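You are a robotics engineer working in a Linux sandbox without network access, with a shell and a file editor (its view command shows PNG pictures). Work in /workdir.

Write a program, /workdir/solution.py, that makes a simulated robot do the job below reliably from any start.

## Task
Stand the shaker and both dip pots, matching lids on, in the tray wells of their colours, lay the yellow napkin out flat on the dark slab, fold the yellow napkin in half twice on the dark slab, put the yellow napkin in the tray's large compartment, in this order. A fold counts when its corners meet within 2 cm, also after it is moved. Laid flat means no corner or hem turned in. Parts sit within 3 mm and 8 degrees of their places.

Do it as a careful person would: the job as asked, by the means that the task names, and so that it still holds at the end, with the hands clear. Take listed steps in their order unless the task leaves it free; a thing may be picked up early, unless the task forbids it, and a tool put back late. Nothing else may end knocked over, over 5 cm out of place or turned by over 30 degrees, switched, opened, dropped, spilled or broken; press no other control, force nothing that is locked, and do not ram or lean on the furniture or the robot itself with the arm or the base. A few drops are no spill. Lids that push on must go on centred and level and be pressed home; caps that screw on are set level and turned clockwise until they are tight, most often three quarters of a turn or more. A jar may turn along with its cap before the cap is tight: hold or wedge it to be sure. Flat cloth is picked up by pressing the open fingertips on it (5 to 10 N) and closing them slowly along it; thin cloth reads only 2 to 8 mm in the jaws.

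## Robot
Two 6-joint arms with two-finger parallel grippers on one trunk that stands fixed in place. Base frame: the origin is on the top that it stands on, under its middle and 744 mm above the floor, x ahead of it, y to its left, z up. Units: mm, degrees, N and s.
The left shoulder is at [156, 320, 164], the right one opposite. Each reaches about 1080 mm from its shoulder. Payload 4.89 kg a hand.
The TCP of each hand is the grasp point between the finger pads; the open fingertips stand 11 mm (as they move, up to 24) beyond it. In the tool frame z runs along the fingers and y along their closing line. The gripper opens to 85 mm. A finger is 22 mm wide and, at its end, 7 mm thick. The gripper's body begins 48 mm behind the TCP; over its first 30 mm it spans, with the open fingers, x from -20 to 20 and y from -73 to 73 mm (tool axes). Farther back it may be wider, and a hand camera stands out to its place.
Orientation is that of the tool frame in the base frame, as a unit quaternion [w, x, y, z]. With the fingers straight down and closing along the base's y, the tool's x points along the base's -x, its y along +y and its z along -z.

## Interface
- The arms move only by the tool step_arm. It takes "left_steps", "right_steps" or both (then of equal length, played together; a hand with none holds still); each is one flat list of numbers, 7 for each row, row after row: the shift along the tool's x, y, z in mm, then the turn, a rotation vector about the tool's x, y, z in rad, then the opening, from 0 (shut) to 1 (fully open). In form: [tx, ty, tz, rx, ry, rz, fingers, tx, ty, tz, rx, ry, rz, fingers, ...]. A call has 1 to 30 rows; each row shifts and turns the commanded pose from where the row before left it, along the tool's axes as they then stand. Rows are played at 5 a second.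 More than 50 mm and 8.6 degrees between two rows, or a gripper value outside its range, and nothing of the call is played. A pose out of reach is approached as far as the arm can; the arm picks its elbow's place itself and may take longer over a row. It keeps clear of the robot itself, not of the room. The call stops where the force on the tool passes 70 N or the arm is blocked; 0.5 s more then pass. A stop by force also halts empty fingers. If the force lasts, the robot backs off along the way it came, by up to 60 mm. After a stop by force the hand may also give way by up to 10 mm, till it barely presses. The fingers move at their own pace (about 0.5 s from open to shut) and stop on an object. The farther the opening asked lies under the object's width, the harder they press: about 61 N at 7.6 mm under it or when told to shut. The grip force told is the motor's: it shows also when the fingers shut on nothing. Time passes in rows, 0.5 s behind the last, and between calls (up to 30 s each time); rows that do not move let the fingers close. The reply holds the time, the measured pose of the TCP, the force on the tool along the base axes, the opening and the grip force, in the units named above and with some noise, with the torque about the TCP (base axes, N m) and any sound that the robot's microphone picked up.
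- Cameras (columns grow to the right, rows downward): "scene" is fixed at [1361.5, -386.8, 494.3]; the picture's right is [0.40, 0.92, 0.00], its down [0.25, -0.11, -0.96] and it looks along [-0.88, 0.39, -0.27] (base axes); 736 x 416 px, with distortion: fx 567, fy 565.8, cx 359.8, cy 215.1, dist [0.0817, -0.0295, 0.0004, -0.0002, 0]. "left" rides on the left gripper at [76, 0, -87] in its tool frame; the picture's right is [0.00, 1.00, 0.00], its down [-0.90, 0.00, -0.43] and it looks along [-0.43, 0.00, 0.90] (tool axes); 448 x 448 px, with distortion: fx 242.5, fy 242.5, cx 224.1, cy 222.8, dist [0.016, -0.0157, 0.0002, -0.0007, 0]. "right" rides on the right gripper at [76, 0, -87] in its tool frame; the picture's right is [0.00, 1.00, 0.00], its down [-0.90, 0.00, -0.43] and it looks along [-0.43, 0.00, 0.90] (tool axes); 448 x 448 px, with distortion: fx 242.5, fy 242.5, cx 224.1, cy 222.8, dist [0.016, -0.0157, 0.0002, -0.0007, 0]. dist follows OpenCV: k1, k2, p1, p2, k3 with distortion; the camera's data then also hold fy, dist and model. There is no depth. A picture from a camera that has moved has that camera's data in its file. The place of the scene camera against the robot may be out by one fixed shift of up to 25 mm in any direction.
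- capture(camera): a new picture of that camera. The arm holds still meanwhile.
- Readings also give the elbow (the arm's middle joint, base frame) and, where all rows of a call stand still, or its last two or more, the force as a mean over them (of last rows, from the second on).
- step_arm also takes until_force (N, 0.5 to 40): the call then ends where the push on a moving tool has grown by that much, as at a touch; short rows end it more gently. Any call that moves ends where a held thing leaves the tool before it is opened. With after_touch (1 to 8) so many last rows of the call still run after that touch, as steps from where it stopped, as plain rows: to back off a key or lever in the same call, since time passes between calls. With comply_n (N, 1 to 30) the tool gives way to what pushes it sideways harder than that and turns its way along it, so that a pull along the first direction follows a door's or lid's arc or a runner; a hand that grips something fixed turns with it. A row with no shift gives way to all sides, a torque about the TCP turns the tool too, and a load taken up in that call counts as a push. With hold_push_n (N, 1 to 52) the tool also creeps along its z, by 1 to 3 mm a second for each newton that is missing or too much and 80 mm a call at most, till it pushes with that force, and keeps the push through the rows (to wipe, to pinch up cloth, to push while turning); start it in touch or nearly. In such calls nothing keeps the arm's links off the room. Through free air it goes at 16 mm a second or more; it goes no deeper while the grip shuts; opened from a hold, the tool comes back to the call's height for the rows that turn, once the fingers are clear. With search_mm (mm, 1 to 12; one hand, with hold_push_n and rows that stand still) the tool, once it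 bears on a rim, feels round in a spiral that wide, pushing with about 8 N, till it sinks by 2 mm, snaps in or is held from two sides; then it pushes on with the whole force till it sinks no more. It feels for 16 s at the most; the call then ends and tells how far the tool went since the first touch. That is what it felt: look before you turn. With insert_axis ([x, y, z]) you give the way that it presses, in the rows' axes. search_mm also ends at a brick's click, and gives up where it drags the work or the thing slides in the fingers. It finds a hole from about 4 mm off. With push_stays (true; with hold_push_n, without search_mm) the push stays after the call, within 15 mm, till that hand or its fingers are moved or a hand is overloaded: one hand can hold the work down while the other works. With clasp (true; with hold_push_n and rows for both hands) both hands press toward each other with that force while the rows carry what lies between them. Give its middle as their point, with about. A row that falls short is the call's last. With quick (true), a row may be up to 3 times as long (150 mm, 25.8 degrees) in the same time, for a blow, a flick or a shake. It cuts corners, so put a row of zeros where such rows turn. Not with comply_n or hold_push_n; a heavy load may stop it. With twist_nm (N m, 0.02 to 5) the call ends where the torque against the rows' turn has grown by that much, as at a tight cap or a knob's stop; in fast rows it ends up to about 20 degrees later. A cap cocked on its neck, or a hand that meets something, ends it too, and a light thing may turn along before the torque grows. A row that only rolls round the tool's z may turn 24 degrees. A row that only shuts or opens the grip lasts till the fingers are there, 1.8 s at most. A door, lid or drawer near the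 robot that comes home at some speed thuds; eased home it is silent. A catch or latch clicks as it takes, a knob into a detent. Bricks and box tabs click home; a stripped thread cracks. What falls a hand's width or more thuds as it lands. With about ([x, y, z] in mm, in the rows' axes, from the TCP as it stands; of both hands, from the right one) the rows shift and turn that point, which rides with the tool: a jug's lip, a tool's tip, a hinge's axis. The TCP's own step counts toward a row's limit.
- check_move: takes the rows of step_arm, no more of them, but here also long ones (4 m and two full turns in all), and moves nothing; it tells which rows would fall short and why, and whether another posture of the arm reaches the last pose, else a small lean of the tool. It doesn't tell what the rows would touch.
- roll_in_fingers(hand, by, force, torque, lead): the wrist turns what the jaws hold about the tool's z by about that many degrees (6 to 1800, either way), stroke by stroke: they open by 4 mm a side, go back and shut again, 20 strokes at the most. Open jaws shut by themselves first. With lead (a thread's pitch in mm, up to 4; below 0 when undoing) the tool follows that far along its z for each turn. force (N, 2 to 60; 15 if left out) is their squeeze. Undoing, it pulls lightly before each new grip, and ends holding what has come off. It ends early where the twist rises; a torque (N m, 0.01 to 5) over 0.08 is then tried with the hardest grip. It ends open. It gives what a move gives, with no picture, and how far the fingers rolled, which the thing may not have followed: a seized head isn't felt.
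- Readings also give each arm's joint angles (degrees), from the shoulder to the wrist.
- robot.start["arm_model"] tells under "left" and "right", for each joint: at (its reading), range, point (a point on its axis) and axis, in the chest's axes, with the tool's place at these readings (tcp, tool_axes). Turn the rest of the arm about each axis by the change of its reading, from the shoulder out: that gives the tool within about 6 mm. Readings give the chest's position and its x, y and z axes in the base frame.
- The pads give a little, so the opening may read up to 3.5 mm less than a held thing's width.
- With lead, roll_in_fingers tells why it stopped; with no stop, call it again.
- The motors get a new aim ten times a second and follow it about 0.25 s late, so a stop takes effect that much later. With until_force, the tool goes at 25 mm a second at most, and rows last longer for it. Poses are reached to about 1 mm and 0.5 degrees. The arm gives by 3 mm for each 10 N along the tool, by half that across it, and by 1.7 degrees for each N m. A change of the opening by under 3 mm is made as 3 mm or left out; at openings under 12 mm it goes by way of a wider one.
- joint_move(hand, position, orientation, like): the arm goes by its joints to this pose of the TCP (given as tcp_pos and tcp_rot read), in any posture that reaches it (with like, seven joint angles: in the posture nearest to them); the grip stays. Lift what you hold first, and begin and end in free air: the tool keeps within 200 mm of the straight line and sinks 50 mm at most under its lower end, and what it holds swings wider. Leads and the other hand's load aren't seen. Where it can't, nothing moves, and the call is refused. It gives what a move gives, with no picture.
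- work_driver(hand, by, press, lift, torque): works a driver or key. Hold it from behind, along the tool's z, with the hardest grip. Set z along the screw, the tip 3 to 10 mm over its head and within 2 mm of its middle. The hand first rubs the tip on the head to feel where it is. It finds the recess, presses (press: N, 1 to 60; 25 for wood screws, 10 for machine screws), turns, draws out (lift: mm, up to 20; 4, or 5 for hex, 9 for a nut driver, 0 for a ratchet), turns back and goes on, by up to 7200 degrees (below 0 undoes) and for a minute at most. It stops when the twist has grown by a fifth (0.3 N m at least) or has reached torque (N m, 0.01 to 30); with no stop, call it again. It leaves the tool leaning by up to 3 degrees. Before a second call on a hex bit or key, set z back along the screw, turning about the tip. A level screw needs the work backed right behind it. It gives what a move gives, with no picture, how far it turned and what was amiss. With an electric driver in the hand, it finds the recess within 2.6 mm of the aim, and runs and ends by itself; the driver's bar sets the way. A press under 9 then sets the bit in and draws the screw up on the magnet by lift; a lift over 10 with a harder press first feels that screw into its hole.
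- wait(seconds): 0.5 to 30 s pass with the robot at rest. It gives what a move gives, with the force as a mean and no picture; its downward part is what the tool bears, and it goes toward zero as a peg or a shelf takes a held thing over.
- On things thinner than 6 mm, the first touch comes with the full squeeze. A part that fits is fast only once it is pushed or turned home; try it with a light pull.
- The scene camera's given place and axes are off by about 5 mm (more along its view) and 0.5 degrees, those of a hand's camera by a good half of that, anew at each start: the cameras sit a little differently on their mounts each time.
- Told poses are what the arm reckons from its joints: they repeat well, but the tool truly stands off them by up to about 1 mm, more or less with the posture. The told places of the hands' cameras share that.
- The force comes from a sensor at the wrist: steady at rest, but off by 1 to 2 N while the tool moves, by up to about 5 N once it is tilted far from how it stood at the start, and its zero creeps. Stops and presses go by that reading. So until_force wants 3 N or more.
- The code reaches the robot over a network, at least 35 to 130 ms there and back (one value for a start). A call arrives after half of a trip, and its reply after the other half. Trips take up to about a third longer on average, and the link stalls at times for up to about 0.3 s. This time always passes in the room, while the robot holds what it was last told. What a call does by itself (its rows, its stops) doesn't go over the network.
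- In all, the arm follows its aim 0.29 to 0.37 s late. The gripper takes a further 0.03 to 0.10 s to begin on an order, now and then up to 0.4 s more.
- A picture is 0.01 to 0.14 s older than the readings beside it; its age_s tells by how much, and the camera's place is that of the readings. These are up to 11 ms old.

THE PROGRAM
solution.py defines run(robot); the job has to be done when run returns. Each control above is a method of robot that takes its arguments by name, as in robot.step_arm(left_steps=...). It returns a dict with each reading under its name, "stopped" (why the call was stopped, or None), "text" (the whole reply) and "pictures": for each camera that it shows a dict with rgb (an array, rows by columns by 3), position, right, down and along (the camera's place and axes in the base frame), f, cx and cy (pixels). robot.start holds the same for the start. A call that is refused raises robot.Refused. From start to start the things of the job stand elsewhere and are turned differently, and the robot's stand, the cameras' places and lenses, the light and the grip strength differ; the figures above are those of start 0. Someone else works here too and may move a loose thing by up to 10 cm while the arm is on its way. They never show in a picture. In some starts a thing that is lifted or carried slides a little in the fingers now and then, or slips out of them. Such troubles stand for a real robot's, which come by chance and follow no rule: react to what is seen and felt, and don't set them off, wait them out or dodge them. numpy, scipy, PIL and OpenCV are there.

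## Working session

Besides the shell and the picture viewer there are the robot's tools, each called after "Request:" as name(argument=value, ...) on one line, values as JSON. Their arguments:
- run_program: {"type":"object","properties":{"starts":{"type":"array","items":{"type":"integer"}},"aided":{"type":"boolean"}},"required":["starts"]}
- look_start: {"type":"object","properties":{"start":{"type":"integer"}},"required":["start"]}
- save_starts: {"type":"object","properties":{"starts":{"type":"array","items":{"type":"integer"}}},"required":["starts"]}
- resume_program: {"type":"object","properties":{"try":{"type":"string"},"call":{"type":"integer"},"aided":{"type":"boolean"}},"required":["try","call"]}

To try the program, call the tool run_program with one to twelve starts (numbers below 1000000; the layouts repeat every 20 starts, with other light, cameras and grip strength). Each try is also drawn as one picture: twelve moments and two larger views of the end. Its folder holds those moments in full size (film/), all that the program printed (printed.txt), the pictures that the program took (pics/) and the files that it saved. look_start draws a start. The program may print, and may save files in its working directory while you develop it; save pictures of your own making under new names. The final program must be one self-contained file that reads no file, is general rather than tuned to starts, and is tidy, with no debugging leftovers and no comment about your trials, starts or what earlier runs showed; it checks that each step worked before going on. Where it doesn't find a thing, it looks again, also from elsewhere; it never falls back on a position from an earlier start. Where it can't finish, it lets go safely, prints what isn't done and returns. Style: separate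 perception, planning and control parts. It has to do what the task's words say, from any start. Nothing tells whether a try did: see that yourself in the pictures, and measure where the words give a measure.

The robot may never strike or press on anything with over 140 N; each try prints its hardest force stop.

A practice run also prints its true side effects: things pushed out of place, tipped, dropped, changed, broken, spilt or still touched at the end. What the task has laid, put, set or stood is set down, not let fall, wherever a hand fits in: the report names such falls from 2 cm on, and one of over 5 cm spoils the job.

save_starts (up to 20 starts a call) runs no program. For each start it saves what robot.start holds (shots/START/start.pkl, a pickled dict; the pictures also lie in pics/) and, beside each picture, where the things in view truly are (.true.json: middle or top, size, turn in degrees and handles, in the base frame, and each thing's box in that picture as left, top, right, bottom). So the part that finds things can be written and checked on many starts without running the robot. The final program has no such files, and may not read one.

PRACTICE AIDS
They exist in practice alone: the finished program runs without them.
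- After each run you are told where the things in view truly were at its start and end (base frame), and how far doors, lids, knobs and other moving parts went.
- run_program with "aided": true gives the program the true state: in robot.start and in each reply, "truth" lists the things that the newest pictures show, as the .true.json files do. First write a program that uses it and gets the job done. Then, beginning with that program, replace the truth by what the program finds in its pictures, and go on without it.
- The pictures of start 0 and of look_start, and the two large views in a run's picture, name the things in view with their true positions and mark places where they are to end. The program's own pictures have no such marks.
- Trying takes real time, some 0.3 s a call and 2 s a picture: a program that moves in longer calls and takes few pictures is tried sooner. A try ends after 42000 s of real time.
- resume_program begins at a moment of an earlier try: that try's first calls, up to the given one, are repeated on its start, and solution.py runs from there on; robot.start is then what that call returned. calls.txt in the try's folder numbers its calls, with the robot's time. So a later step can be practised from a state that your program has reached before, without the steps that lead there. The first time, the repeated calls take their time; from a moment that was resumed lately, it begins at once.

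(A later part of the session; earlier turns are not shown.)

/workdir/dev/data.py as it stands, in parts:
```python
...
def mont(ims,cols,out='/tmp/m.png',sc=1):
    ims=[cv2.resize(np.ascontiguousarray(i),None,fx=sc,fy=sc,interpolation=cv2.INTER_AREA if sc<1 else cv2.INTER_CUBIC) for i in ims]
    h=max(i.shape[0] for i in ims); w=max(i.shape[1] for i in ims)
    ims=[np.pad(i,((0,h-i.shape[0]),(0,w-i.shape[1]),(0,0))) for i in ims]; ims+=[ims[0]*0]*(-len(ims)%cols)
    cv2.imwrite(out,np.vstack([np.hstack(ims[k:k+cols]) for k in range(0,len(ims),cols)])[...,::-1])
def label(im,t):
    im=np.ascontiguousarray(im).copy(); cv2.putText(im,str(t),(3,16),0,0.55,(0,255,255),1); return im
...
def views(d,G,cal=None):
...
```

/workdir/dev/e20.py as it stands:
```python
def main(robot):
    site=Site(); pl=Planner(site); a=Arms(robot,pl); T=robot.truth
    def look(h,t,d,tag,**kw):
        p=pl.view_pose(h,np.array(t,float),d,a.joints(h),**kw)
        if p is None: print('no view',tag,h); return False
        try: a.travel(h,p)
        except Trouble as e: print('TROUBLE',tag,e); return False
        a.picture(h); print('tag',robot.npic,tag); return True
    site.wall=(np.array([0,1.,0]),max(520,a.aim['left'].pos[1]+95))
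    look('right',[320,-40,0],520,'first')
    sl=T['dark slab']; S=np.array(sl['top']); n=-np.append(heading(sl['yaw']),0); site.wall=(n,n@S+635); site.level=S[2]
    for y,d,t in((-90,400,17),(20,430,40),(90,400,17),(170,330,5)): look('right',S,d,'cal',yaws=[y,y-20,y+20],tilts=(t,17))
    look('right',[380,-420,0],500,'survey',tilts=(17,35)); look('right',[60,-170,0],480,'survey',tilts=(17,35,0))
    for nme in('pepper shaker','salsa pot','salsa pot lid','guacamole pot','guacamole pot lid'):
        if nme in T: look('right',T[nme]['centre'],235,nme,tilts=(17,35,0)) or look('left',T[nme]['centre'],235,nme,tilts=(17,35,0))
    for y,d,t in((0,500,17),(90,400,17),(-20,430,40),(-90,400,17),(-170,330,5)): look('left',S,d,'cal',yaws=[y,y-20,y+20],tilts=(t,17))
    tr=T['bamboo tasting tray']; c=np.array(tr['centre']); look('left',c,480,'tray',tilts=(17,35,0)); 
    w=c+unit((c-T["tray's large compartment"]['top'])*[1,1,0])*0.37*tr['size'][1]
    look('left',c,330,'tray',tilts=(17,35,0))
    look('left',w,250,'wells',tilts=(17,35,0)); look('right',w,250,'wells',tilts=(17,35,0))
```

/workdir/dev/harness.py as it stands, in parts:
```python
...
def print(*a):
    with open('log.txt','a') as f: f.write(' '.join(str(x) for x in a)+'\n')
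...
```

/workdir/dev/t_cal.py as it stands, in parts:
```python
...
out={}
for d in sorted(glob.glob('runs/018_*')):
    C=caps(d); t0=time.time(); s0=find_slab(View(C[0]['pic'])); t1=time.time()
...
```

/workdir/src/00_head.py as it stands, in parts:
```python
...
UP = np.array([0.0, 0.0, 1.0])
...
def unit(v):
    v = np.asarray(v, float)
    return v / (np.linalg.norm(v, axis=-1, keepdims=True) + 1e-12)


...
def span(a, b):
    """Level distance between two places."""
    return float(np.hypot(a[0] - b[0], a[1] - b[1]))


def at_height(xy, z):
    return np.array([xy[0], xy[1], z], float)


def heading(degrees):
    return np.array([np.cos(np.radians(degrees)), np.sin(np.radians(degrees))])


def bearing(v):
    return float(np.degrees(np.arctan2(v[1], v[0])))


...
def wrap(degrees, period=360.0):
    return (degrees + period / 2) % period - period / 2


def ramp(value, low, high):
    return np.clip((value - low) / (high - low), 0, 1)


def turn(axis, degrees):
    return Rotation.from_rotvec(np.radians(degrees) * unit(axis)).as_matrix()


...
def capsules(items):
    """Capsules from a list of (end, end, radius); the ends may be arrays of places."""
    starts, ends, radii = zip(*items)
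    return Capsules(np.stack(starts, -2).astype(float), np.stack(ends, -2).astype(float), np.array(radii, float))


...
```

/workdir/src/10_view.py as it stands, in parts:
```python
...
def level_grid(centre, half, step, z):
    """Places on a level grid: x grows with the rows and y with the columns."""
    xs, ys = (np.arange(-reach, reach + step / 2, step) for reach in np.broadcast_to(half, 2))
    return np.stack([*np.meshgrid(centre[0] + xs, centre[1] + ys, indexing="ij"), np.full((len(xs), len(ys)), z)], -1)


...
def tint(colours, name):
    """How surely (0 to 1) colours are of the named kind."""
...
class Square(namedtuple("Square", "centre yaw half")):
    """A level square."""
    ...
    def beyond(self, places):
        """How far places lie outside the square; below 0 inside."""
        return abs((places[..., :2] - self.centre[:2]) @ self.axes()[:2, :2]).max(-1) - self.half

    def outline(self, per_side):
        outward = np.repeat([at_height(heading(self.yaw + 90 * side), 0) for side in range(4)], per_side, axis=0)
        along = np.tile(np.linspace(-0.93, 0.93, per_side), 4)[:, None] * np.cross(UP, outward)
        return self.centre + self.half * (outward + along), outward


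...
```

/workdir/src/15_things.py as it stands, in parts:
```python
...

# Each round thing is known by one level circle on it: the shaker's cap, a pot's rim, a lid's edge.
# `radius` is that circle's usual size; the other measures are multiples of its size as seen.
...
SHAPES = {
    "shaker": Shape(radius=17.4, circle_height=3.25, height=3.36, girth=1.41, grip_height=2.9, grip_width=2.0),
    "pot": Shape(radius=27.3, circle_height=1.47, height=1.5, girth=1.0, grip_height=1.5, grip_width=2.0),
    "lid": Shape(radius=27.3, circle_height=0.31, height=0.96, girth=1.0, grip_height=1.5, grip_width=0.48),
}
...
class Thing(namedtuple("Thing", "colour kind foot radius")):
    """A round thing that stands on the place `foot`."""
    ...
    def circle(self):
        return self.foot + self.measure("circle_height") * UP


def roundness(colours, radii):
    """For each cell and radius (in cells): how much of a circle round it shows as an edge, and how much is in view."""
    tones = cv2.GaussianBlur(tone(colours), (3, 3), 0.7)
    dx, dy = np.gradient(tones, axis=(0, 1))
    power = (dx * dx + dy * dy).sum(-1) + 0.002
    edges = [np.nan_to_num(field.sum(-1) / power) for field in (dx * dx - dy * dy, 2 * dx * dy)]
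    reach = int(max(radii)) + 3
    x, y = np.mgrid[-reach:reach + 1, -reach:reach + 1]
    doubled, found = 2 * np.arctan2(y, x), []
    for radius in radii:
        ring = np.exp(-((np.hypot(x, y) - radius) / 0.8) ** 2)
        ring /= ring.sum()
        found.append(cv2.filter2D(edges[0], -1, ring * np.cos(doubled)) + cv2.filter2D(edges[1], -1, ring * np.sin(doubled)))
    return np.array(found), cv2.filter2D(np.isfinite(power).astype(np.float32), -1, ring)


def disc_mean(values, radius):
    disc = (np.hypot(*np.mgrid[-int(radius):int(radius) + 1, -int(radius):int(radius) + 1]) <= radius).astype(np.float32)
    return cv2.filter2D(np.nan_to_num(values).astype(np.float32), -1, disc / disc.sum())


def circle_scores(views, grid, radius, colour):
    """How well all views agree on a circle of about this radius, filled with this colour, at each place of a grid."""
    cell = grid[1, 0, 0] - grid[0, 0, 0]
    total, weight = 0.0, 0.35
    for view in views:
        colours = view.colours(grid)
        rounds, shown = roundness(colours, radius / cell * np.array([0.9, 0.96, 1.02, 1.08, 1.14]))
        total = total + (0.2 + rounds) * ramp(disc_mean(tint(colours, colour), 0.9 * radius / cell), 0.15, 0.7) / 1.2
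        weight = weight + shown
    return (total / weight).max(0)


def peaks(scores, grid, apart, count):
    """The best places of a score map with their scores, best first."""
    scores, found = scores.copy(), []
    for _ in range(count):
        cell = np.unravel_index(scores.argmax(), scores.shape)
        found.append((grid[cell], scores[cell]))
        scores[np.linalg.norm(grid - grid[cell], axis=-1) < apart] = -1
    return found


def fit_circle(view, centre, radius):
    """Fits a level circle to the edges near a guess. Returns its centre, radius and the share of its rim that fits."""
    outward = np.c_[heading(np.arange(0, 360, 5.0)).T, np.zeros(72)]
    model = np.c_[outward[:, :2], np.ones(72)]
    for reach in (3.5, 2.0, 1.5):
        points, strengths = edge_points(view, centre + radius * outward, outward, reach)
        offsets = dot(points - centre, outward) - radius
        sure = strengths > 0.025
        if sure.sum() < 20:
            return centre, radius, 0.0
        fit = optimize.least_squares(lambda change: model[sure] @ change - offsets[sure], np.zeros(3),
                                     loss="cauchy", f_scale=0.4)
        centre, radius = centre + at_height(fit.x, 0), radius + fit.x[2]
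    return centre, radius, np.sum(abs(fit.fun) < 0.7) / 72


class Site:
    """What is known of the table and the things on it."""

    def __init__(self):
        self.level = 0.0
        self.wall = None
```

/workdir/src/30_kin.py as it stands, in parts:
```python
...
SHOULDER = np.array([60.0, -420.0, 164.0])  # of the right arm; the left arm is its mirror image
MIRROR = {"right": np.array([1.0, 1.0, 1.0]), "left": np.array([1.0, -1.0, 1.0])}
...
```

View /tmp/m.png

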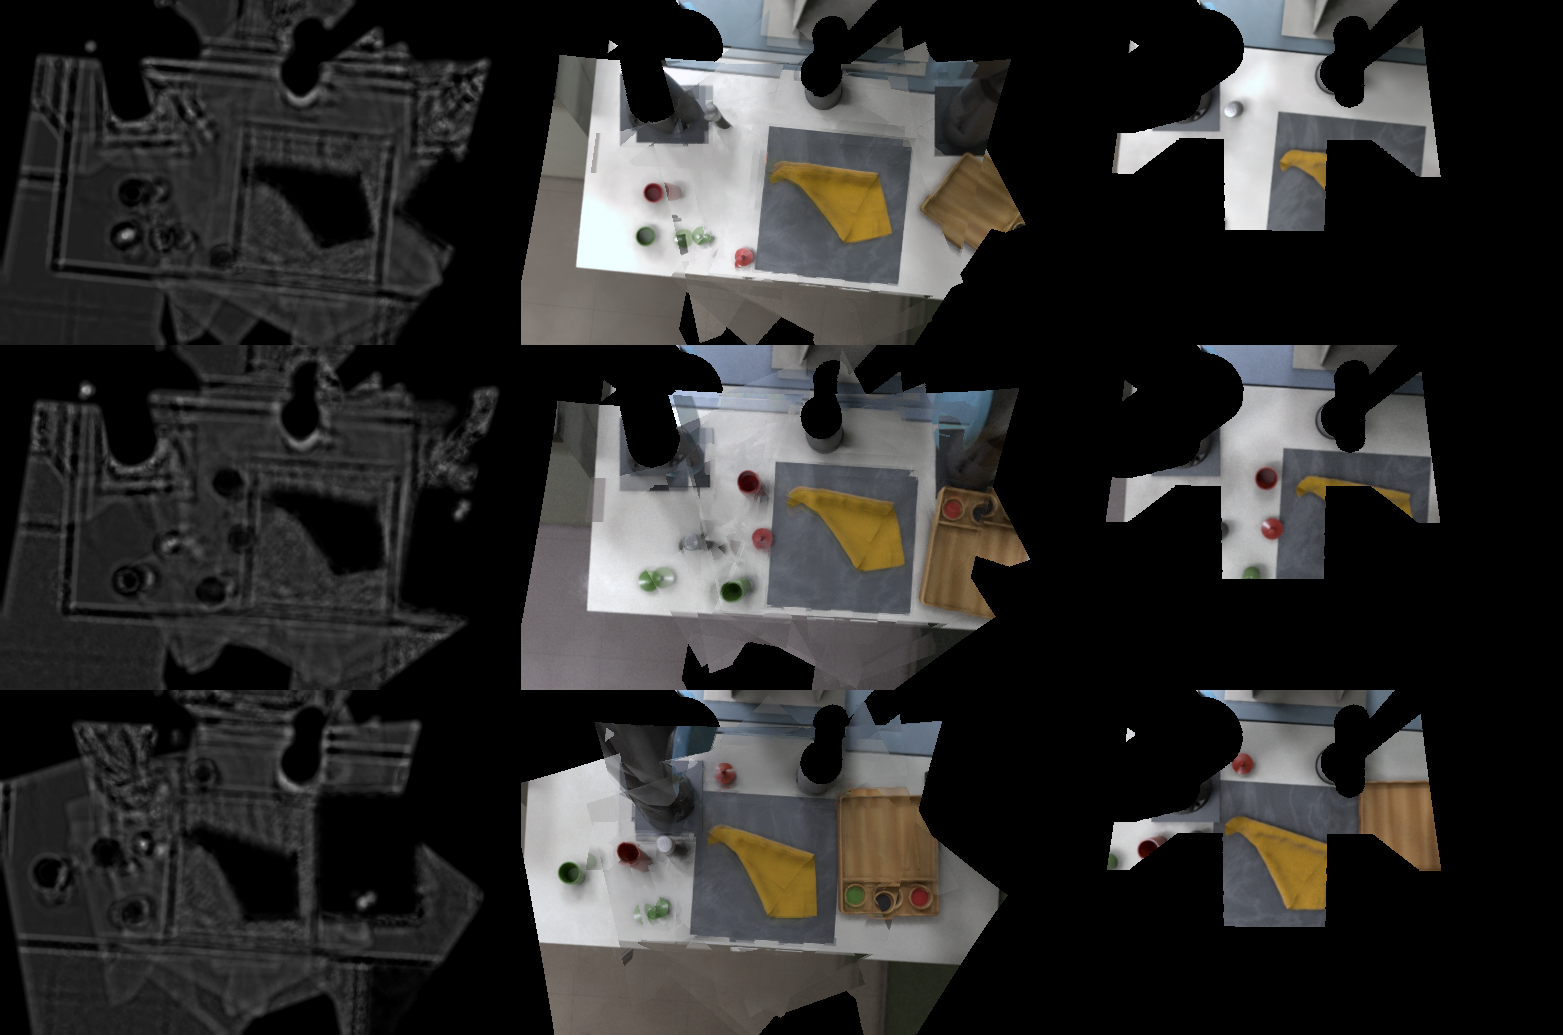

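```bash
cd /workdir && python3 - <<'P'
s=open('src/15_things.py').read()
i=s.index('def circle_scores'); j=s.index('def peaks')
s=s[:i]+'''def circle_scores(views, grid, radius, colour):
    """How well all views agree on a circle of about this radius, filled with this colour, at each place of a grid."""
    cell = grid[1, 0, 0] - grid[0, 0, 0]
    total, weight = 0.0, 0.35
    for view in views:
        colours = view.colours(grid)
        rounds, shown = roundness(colours, radius / cell * np.array([0.9, 0.96, 1.02, 1.08, 1.14]))
        filled = ramp(disc_mean(tint(colours, colour), 0.9 * radius / cell), 0.15, 0.7)
        total, weight = total + (0.15 * shown + 0.85 * rounds) * filled, weight + shown
    return (total / weight).max(0)


def dark_body_scores(views, grid, radius):
    """How surely the slanted views show a dark body standing on each place of a grid."""
    total, weight = 0.1, 0.2
    for view in views:
        sight = view.origin - grid
        colours = view.colours(grid + 0.8 * radius * (UP + unit(sight * [1, 1, 0])))
        light = colours.mean(-1)
        trust = ramp(np.hypot(sight[..., 0], sight[..., 1]) / sight[..., 2], 0.15, 0.4) * np.isfinite(light)
        dark = ramp(light / np.nanpercentile(view.rgb, 90), 0.7, 0.45) * tint(colours, "grey")
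        total, weight = total + trust * np.nan_to_num(dark), weight + trust
    return total / weight


'''+s[j:]
i=s.index('class Site')
s=s[:i]+'''def likely_places(views, grid, colour, kind, barred):
    """Where on a grid a thing may stand, the likeliest place first. `barred` marks cells where it can't."""
    shape = SHAPES[kind]
    scores = circle_scores(views, grid + shape.radius * shape.circle_height * UP, shape.radius, colour)
    if kind == "shaker":
        girth = shape.radius * shape.girth
        scores = (scores + circle_scores(views, grid + 6 * UP, girth, colour)) * dark_body_scores(views, grid, girth)
    return [(place, score) for place, score in peaks(scores * ~barred, grid, 40, 3) if score > 0.2]


def measure_thing(view, colour, kind, foot, reach=14.0):
    """The thing that a close view from above shows within `reach` of a place; None if it isn't there."""
    shape = SHAPES[kind]
    thing = Thing(colour, kind, foot, shape.radius)
    grid = level_grid(foot, reach + 45, 1.5, thing.circle()[2])
    near = np.linalg.norm(grid - thing.circle(), axis=-1) < reach
    (centre, score), = peaks(circle_scores([view], grid, shape.radius, colour) * near, grid, 1, 1)
    centre, radius, share = max((fit_circle(view, centre, shape.radius * size) for size in (0.96, 1.08)),
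                                key=lambda fit: fit[2] + 0.05 * fit[1])
    shrink = (view.origin[2] - foot[2]) / (view.origin[2] - centre[2] + radius * shape.circle_height)
    centre, radius = view.origin + shrink * (centre - view.origin), shrink * radius
    rings = centre + radius * np.array([0.7, 0.92])[:, None, None] * np.c_[heading(np.arange(0, 360, 10.0)).T, np.zeros(36)]
    inner, outer = np.median(np.nan_to_num(view.colours(rings).max(-1)), axis=1)
    return Thing(colour, kind, at_height(centre, foot[2]), radius), score, share, inner / outer


'''+s[i:]
open('src/15_things.py','w').write(s)
P
cat > /tmp/z.py <<'E'
import sys,time; sys.path.insert(0,'dev'); from data import *
G=src(); globals().update(G); np.set_printoptions(precision=2,suppress=True,linewidth=200)
N={'pepper shaker':('grey','shaker'),'salsa pot':('red','pot'),'guacamole pot':('green','pot'),'salsa pot lid':('red','lid'),'guacamole pot lid':('green','lid')}
H={k:[] for k in SHAPES}; W=[]
for d in sorted(glob.glob('runs/018_*')):
    s,C,T=views(d,G); V=[c['v'] for c in C if c['tag'] in('first','cal','survey')]; t0=time.time(); o=[]; tr=T['bamboo tasting tray']; sc=tr['size'][1]/322
    g=level_grid((250,-100),(430,650),2.5,s.centre[2]); bar=(np.hypot(g[...,0],g[...,1])<72)|(np.hypot(g[...,0]-60,abs(g[...,1])-420)<100)|(np.linalg.norm(g-tr['centre'],axis=-1)<170)
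    for n,(col,k) in N.items():
        P=likely_places(V,g,col,k,bar); ok=[span(p,T[n]['centre'])<8 for p,_ in P]
        o.append('%s%.2f/%.2f'%('' if ok and ok[0] else '!!',max([x[1] for x,y in zip(P,ok) if y]+[0]),max([x[1] for x,y in zip(P,ok) if not y]+[0])))
        for c in C:
            if c['tag']==n:
                t,a,b,e=measure_thing(c['v'],col,k,at_height(T[n]['centre'],s.centre[2])+[4,-3,0]); H[k].append([*(t.foot-T[n]['centre'])[:2],t.radius/sc,a,b,e])
    print(d[9:],*o)
    A=turn(UP,tr['yaw'])
    for c in C:
        if c['tag']=='wells':
            w=[]
            for col in('red','grey','green'):
                g2=level_grid(tr['centre'],200,1.5,s.centre[2]+6); p,q=peaks(circle_scores([c['v']],g2,23,col),g2,1,1)[0]; ce,r,sh=fit_circle(c['v'],p,23*sc); w+=[*((ce-tr['centre'])@A/sc)[:2],r/sc,q,sh]
            W.append(w+[*((np.array(T["tray's large compartment"]['top'])-tr['centre'])@A/sc)[:2]])
for k in H: print(k,'\n',np.min(H[k],0),'\n',np.median(H[k],0),'\n',np.max(H[k],0),len(H[k]))
print(np.min(W,0),np.median(W,0),np.max(W,0),sep='\n')
E
python3 /tmp/z.py
```

```text
start0 1.22/0.79 0.79/0.42 0.59/0.34 0.67/0.56 0.73/0.32
start10 1.06/0.59 0.80/0.42 0.70/0.28 0.84/0.46 !!0.55/0.70
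start11 1.11/0.61 0.78/0.38 0.84/0.44 0.77/0.45 0.69/0.51
start12 1.14/0.59 0.68/0.39 0.91/0.55 0.70/0.55 0.81/0.47
start14 1.11/0.69 0.62/0.54 0.67/0.40 0.82/0.67 !!0.55/0.63
start16 1.03/0.56 0.83/0.49 0.72/0.42 !!0.00/0.61 0.68/0.66
start19 1.34/0.84 0.77/0.36 0.61/0.31 0.78/0.45 0.66/0.52
start2 1.29/0.60 0.80/0.41 0.88/0.47 0.71/0.46 0.81/0.49
start3 1.02/0.65 0.85/0.52 0.84/0.52 0.81/0.56 0.72/0.45
start6 1.15/0.66 0.86/0.26 0.65/0.41 0.56/0.48 0.68/0.36
start7 1.13/0.61 0.77/0.56 0.80/0.34 0.73/0.53 !!0.57/0.65
start8 1.00/0.60 0.89/0.54 0.68/0.35 0.80/0.49 0.75/0.50
shaker 
 [-1.78 -1.54 16.77  0.48  0.46  0.81] 
 [-0.58 -0.34 17.39  0.59  0.91  0.98] 
 [ 4.63  0.76 20.12  0.66  1.    1.02] 12
pot 
 [-1.29 -0.86 24.38  0.71  0.75  0.45] 
 [ 0.21  0.17 27.17  0.72  0.94  0.52] 
 [ 1.54  0.97 27.32  0.73  1.    0.83] 24
lid 
 [-1.12 -1.36 27.19  0.59  0.83  0.97] 
 [-0.01  0.09 27.36  0.66  0.99  1.01] 
 [ 1.1   0.72 27.47  0.72  1.    1.05] 24
[-78.88 112.09  22.44   0.61   0.    -2.62 111.25  23.     0.7    0.    72.14 112.06  22.49   0.63   0.    -1.04 -44.1 ]
[-76.64 114.43  26.15   0.7    0.72   0.35 114.66  25.34   0.72   0.65  76.55 114.56  26.4    0.68   0.75   0.   -43.49]
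[-73.76 116.86  26.63   0.72   1.     2.97 118.18  26.58   0.73   0.88  78.85 117.83  26.8    0.71   0.99   1.16 -42.56]
```

```bash
cd /workdir && cat > /tmp/z.py <<'E'
import sys,time; sys.path.insert(0,'dev'); from data import *
G=src(); globals().update(G); np.set_printoptions(precision=2,suppress=True,linewidth=200)
D=[views(d,G) for d in sorted(glob.glob('runs/018_*'))]
for r0 in(25,29.5):
  for z in(10,12,14,16,18):
    W=[]
    for s,C,T in D:
        tr=T['bamboo tasting tray']; sc=tr['size'][1]/322; A=turn(UP,tr['yaw'])
        for c in C:
            if c['tag']=='wells' or c['tag']=='tray' and c['v'].origin[2]<400:
                w=[]
                for k in(-1,0,1):
                    p=at_height(tr['centre'],s.centre[2])+A@[k*74,114.5,z]*sc; ce,r,sh=fit_circle(c['v'],p,(r0-.8*(k==0))*sc); w+=[*((ce-tr['centre'])@A/sc)[:2],r/sc,sh]
                if min(w[3::4])>.4: W.append(w)
    print(r0,z,len(W),np.median(W,0),np.std(W,0)[[0,1,4,5,8,9]])
E
python3 /tmp/z.py
```

```text
25 10 33 [-75.32 114.89  26.03   0.86   0.41 114.24  25.73   0.86  74.97 114.59  26.16   0.88] [1.14 1.07 1.25 1.35 0.87 0.95]
25 12 34 [-74.7  114.29  25.83   0.88   0.38 114.09  25.72   0.85  74.77 114.36  25.97   0.88] [1.14 1.08 1.26 1.2  0.76 0.97]
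25 14 33 [-74.21 114.16  25.65   0.89   0.42 114.14  25.54   0.85  74.43 114.3   25.75   0.89] [1.1  1.18 1.2  1.2  0.81 0.92]
25 16 33 [-73.72 114.26  25.48   0.89   0.36 114.01  25.36   0.85  73.93 113.89  25.57   0.89] [1.09 1.32 1.2  1.26 0.86 1.06]
25 18 33 [-73.26 114.19  25.28   0.89   0.1  114.08  25.23   0.86  73.49 113.64  25.38   0.89] [1.05 1.35 1.1  1.35 1.   1.19]
29.5 10 34 [-75.28 114.89  29.47   0.72   0.09 114.65  28.5    0.65  75.8  114.15  30.27   0.94] [0.98 0.89 1.11 1.46 0.75 1.04]
29.5 12 34 [-75.13 114.42  30.1    0.94  -0.15 114.54  28.3    0.66  75.37 114.18  30.08   0.97] [0.94 0.87 1.05 1.35 0.75 1.08]
29.5 14 34 [-74.75 114.76  29.89   0.92  -0.12 114.6   28.1    0.65  74.79 114.18  29.9    0.97] [0.85 0.92 1.03 1.3  0.82 0.98]
29.5 16 34 [-74.35 114.43  29.67   0.96   0.39 114.38  27.95   0.67  74.29 114.02  29.66   0.97] [0.78 1.08 0.95 1.16 0.88 1.09]
29.5 18 34 [-73.74 114.4   29.41   0.95   0.46 114.52  27.74   0.69  73.69 113.67  29.42   0.97] [0.72 1.23 0.84 1.16 0.98 1.15]
```

```bash
cd /workdir && python3 - <<'P'
s=open('src/15_things.py').read()
i=s.index('# Each round thing'); j=s.index('def roundness')
s=s[:i]+'''# Each round thing is known by one level circle on it: the shaker's cap, a pot's rim, a lid's edge, a well's ring.
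# These are the proportions of the set; its size is measured on the tray. `seat` is the height at which
# what goes into or onto it comes to stand, `tips` and `width` tell where the fingers hold it.
Shape = namedtuple("Shape", "radius circle height girth seat tips width")
SHAPES = {
    "shaker": Shape(radius=17.4, circle=56.5, height=58.5, girth=24.5, seat=0.0, tips=41.0, width=35.0),
    "pot": Shape(radius=27.3, circle=40.5, height=41.0, girth=27.3, seat=35.5, tips=19.0, width=54.6),
    "lid": Shape(radius=27.3, circle=8.5, height=26.5, girth=27.3, seat=0.0, tips=16.0, width=13.0),
    "well": Shape(radius=29.8, circle=15.0, height=15.0, girth=29.8, seat=6.0, tips=0.0, width=0.0),
}
WELL_COLOURS = ("red", "grey", "green")
WELL_PITCH, WELLS_TO_COMPARTMENT, COMPARTMENT_HALF = 74.5, 158.0, 110.0

Tray = namedtuple("Tray", "wells compartment scale")


class Thing(namedtuple("Thing", "colour kind foot scale")):
    """A round thing that stands on the place `foot`."""

    @property
    def shape(self):
        return Shape(*(self.scale * np.array(SHAPES[self.kind])))

    def circle(self):
        return self.foot + self.shape.circle * UP

    def seat(self):
        return self.foot + self.shape.seat * UP


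def spokes(count):
    return np.c_[heading(np.arange(count) * 360 / count).T, np.zeros(count)]


'''+s[j:]
s=s.replace('''def circle_scores(views, grid, radius, colour):''','''def circle_scores(views, grid, radius, colour, sizes=(0.97, 1.03)):''').replace("np.array([0.9, 0.96, 1.02, 1.08, 1.14])","np.array(sizes)")
s=s.replace('''    outward = np.c_[heading(np.arange(0, 360, 5.0)).T, np.zeros(72)]
''','''    outward = spokes(72)
''').replace("for reach in (3.5, 2.0, 1.5):","for reach in (2.0, 1.5, 1.5):")
i=s.index('def likely_places')
s=s[:i]+'''def likely_things(views, grid, barred, colour, kind, scale):
    """Where on a grid a thing may stand, the likeliest place first. `barred` marks the cells where it can't."""
    shape = Thing(colour, kind, None, scale).shape
    scores = circle_scores(views, grid + shape.circle * UP, shape.radius, colour)
    if kind == "shaker":
        scores += circle_scores(views, grid + 6 * UP, shape.girth, colour)
        scores *= dark_body_scores(views, grid, shape.girth) / 2
    return [Thing(colour, kind, place, scale) for place, score in peaks(scores * ~barred, grid, 40, 3) if score > 0.25]


def measure_thing(view, thing, reach=14.0):
    """The thing as a close view from above shows it, within `reach` of where it is thought to be; None if it isn't there."""
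    grid = level_grid(thing.foot, reach + 45, 1.2, thing.circle()[2])
    near = np.linalg.norm(grid - thing.circle(), axis=-1) < reach
    (centre, score), = peaks(circle_scores([view], grid, thing.shape.radius, thing.colour, [1.0]) * near, grid, 1, 1)
    centre, radius, share = fit_circle(view, centre, thing.shape.radius)
    if score < 0.3 or share < 0.45 or abs(radius / thing.shape.radius - 1) > 0.08:
        return None
    rings = centre + radius * np.array([0.7, 0.93])[:, None, None] * spokes(36)
    inner, rim = np.nan_to_num(view.colours(rings).max(-1), nan=1.0) + 1
    hollow = np.median(inner / rim) < 0.88
    if hollow != (thing.kind == "pot") and thing.kind in ("pot", "lid"):
        return None
    return thing._replace(foot=at_height(centre, thing.foot[2]))


def find_tray(views, grid):
    """The tray, known by its row of wells with the wooden floor beside it; None if the views don't show it."""
    ring = SHAPES["well"]
    tops = grid + ring.circle * UP
    scores = {colour: circle_scores(views, tops, 0.85 * ring.radius, colour, (0.92, 1.0, 1.08)) for colour in WELL_COLOURS}
    wood = np.fmax.reduce([tint(view.colours(tops), "wood") for view in views])

    def mean_at(values, places):
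        cells = (np.reshape(places, (-1, 3)) - tops[0, 0])[:, :2] / (grid[1, 0, 0] - grid[0, 0, 0])
        return ndimage.map_coordinates(np.nan_to_num(values), cells.T, order=1).mean()

    best, least = None, 0.3
    for (red, red_score), (green, green_score), side in itertools.product(
            peaks(scores["red"], tops, 30, 4), peaks(scores["green"], tops, 30, 4), (-90, 90)):
        tray = tray_from_wells(at_height(red, grid[0, 0, 2]), at_height(green, grid[0, 0, 2]), side)
        floor = [tray.compartment._replace(half=half).outline(5)[0] for half in (40, 90)]
        score = min(red_score, green_score) * mean_at(wood, floor)
        if 0.85 < tray.scale < 1.18 and score > least:
            best, least = tray, score
    return best


def tray_from_wells(red, green, side):
    """The tray whose outer wells stand at these places, with the compartment to one side (degrees) of their row."""
    scale, middle, yaw = span(red, green) / (2 * WELL_PITCH), (red + green) / 2, bearing(green - red) + side
    wells = {colour: Thing(colour, "well", foot, scale) for colour, foot in zip(WELL_COLOURS, (red, middle, green))}
    centre = wells["grey"].seat() + at_height(heading(yaw), 0) * WELLS_TO_COMPARTMENT * scale
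    return Tray(wells, Square(centre, yaw, COMPARTMENT_HALF * scale), scale)


def measure_tray(view, tray):
    """The tray as a close view of its wells shows it; None if they aren't there."""
    red, green = (measure_thing(view, tray.wells[colour]) for colour in ("red", "green"))
    if red is None or green is None:
        return None
    side = 90 * np.sign(wrap(tray.compartment.yaw - bearing(green.foot - red.foot)))
    return tray_from_wells(red.foot, green.foot, side)


class Site:
    """What is known of the table and the things on it."""

    def __init__(self):
        self.level = 0.0
        self.slab = None
        self.wall = None
        self.tray = None
        self.things = {}

    def grid(self):
        """The part of the table's level that the arms can work on."""
        return level_grid((250, 0), (430, 760), 2.5, self.level)

    def obstacles(self, but=()):
        things = [thing for key, thing in self.things.items() if key not in but]
        return capsules([(thing.foot, thing.foot + (thing.shape.height - 0.6 * thing.shape.girth) * UP, thing.shape.girth)
                         for thing in things]) if things else None

    def free_room(self, places, but=()):
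        """How far places on the table lie from the robot's feet, the tray and the things."""
        discs = [(np.zeros(2), 50), *((SHOULDER * mirror, 75) for mirror in MIRROR.values()),
                 *((well.foot, 45) for well in self.tray.wells.values()),
                 *((thing.foot, thing.shape.girth) for key, thing in self.things.items() if key not in but)]
        return np.min([self.tray.compartment.beyond(places) - 7,
                       *(np.linalg.norm(places[..., :2] - centre[:2], axis=-1) - radius for centre, radius in discs)], axis=0)
'''
open('src/15_things.py','w').write(s)
P
cat > dev/t_things.py <<'E'
import sys,time; sys.path.insert(0,'dev'); from data import *
G=src(); globals().update(G); np.set_printoptions(precision=2,suppress=True,linewidth=200)
N={'salsa pot':('red','pot'),'guacamole pot':('green','pot'),'salsa pot lid':('red','lid'),'guacamole pot lid':('green','lid'),'pepper shaker':('grey','shaker')}
H={k:[] for k in SHAPES}; bad=[]
for d in sorted(glob.glob('runs/018_*')):
    s,C,T=views(d,G); V=[c['v'] for c in C if c['tag'] in('first','cal','survey')]; o=[]; tr=T['bamboo tasting tray']; sc=tr['size'][1]/322; A=turn(UP,tr['yaw'])
    site=Site(); site.level=s.centre[2]; g=site.grid(); t=find_tray([c['v'] for c in C if c['tag']=='tray'][:1],g)
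    t2=t and measure_tray([c['v'] for c in C if c['tag']=='wells'][0],t); site.tray=t2 or t
    print(d[9:],[x and (round(x.scale/sc,3),round(span(x.compartment.centre,T["tray's large compartment"]['top']),1)) for x in(t,t2)],end=' ')
    for n,(col,k) in N.items():
        P=likely_things(V,g,site.free_room(g)<20,col,k,sc); ok=[span(p.foot,T[n]['centre'])<8 for p in P]; print(ok.index(True) if True in ok else 'NONE',end=' ')
        site.things[col,k]=Thing(col,k,at_height(T[n]['centre'],site.level),sc)
    print()
    for th in list(site.things.values())+[Thing(c,'well',at_height(tr['centre'],site.level)+A@[k*74.5,114.4,0]*sc,sc) for c,k in zip(WELL_COLOURS,(-1,0,1))]:
        for c in C:
            v=c['v']; r=v.origin-th.circle(); sl=np.degrees(np.arccos(unit(r)[2]))
            if np.linalg.norm(r)<340 and sl<33 and np.isfinite(v.colours((th.circle()+spokes(12)*(th.shape.radius+4))[None])).all():
                m=measure_thing(v,th._replace(foot=th.foot+[5,-4,0])); e=span(m.foot,th.foot) if m else 99; H[th.kind].append(e)
                if th.kind in('pot','lid') and measure_thing(v,th._replace(kind='pot' if th.kind=='lid' else 'lid')): e=77
                if e>2.5: bad.append(label(np.nan_to_num(v.colours(level_grid(th.foot,50,.5,th.circle()[2]))).clip(0,255).astype(np.uint8),'%s %.1f sl%d'%(d[14:],e,sl)))
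for k in H: print(k,len(H[k]),np.percentile(H[k],[50,80,90,100]))
if bad: mont(bad[:27],9)
E
python3 dev/t_things.py
```

```text
start0 [(0.995, 3.8), (1.005, 1.8)] 0 0 0 0 0 
start10 [(0.994, 4.3), (0.991, 1.7)] 0 0 0 0 0 
start11 [(1.003, 1.0), (1.001, 0.8)] 0 0 0 0 0 
start12 [(0.987, 3.0), (0.998, 0.5)] 0 0 0 0 0 
start14 [(0.993, 1.5), (1.002, 0.6)] 0 0 0 0 0 
start16 [(0.997, 4.0), (0.998, 0.5)] 0 0 0 0 0 
start19 [(0.99, 2.2), (0.998, 1.2)] 0 0 0 0 0 
start2 [(1.025, 3.9), (0.998, 0.7)] 0 0 0 0 0 
start3 [(0.997, 1.7), (0.995, 1.4)] 0 0 0 0 0 
start6 [(0.986, 4.6), (1.021, 2.7)] 0 0 0 0 0 
start7 [(1.01, 3.6), (0.996, 0.7)] 0 0 0 0 0 
start8 [(0.998, 1.0), (1.002, 0.2)] 0 0 0 0 0 
shaker 14 [1.   1.79 1.81 1.93]
pot 35 [0.81 1.34 1.49 2.11]
lid 45 [0.76 1.18 1.43 1.87]
well 60 [1.13 1.71 2.07 3.87]
```

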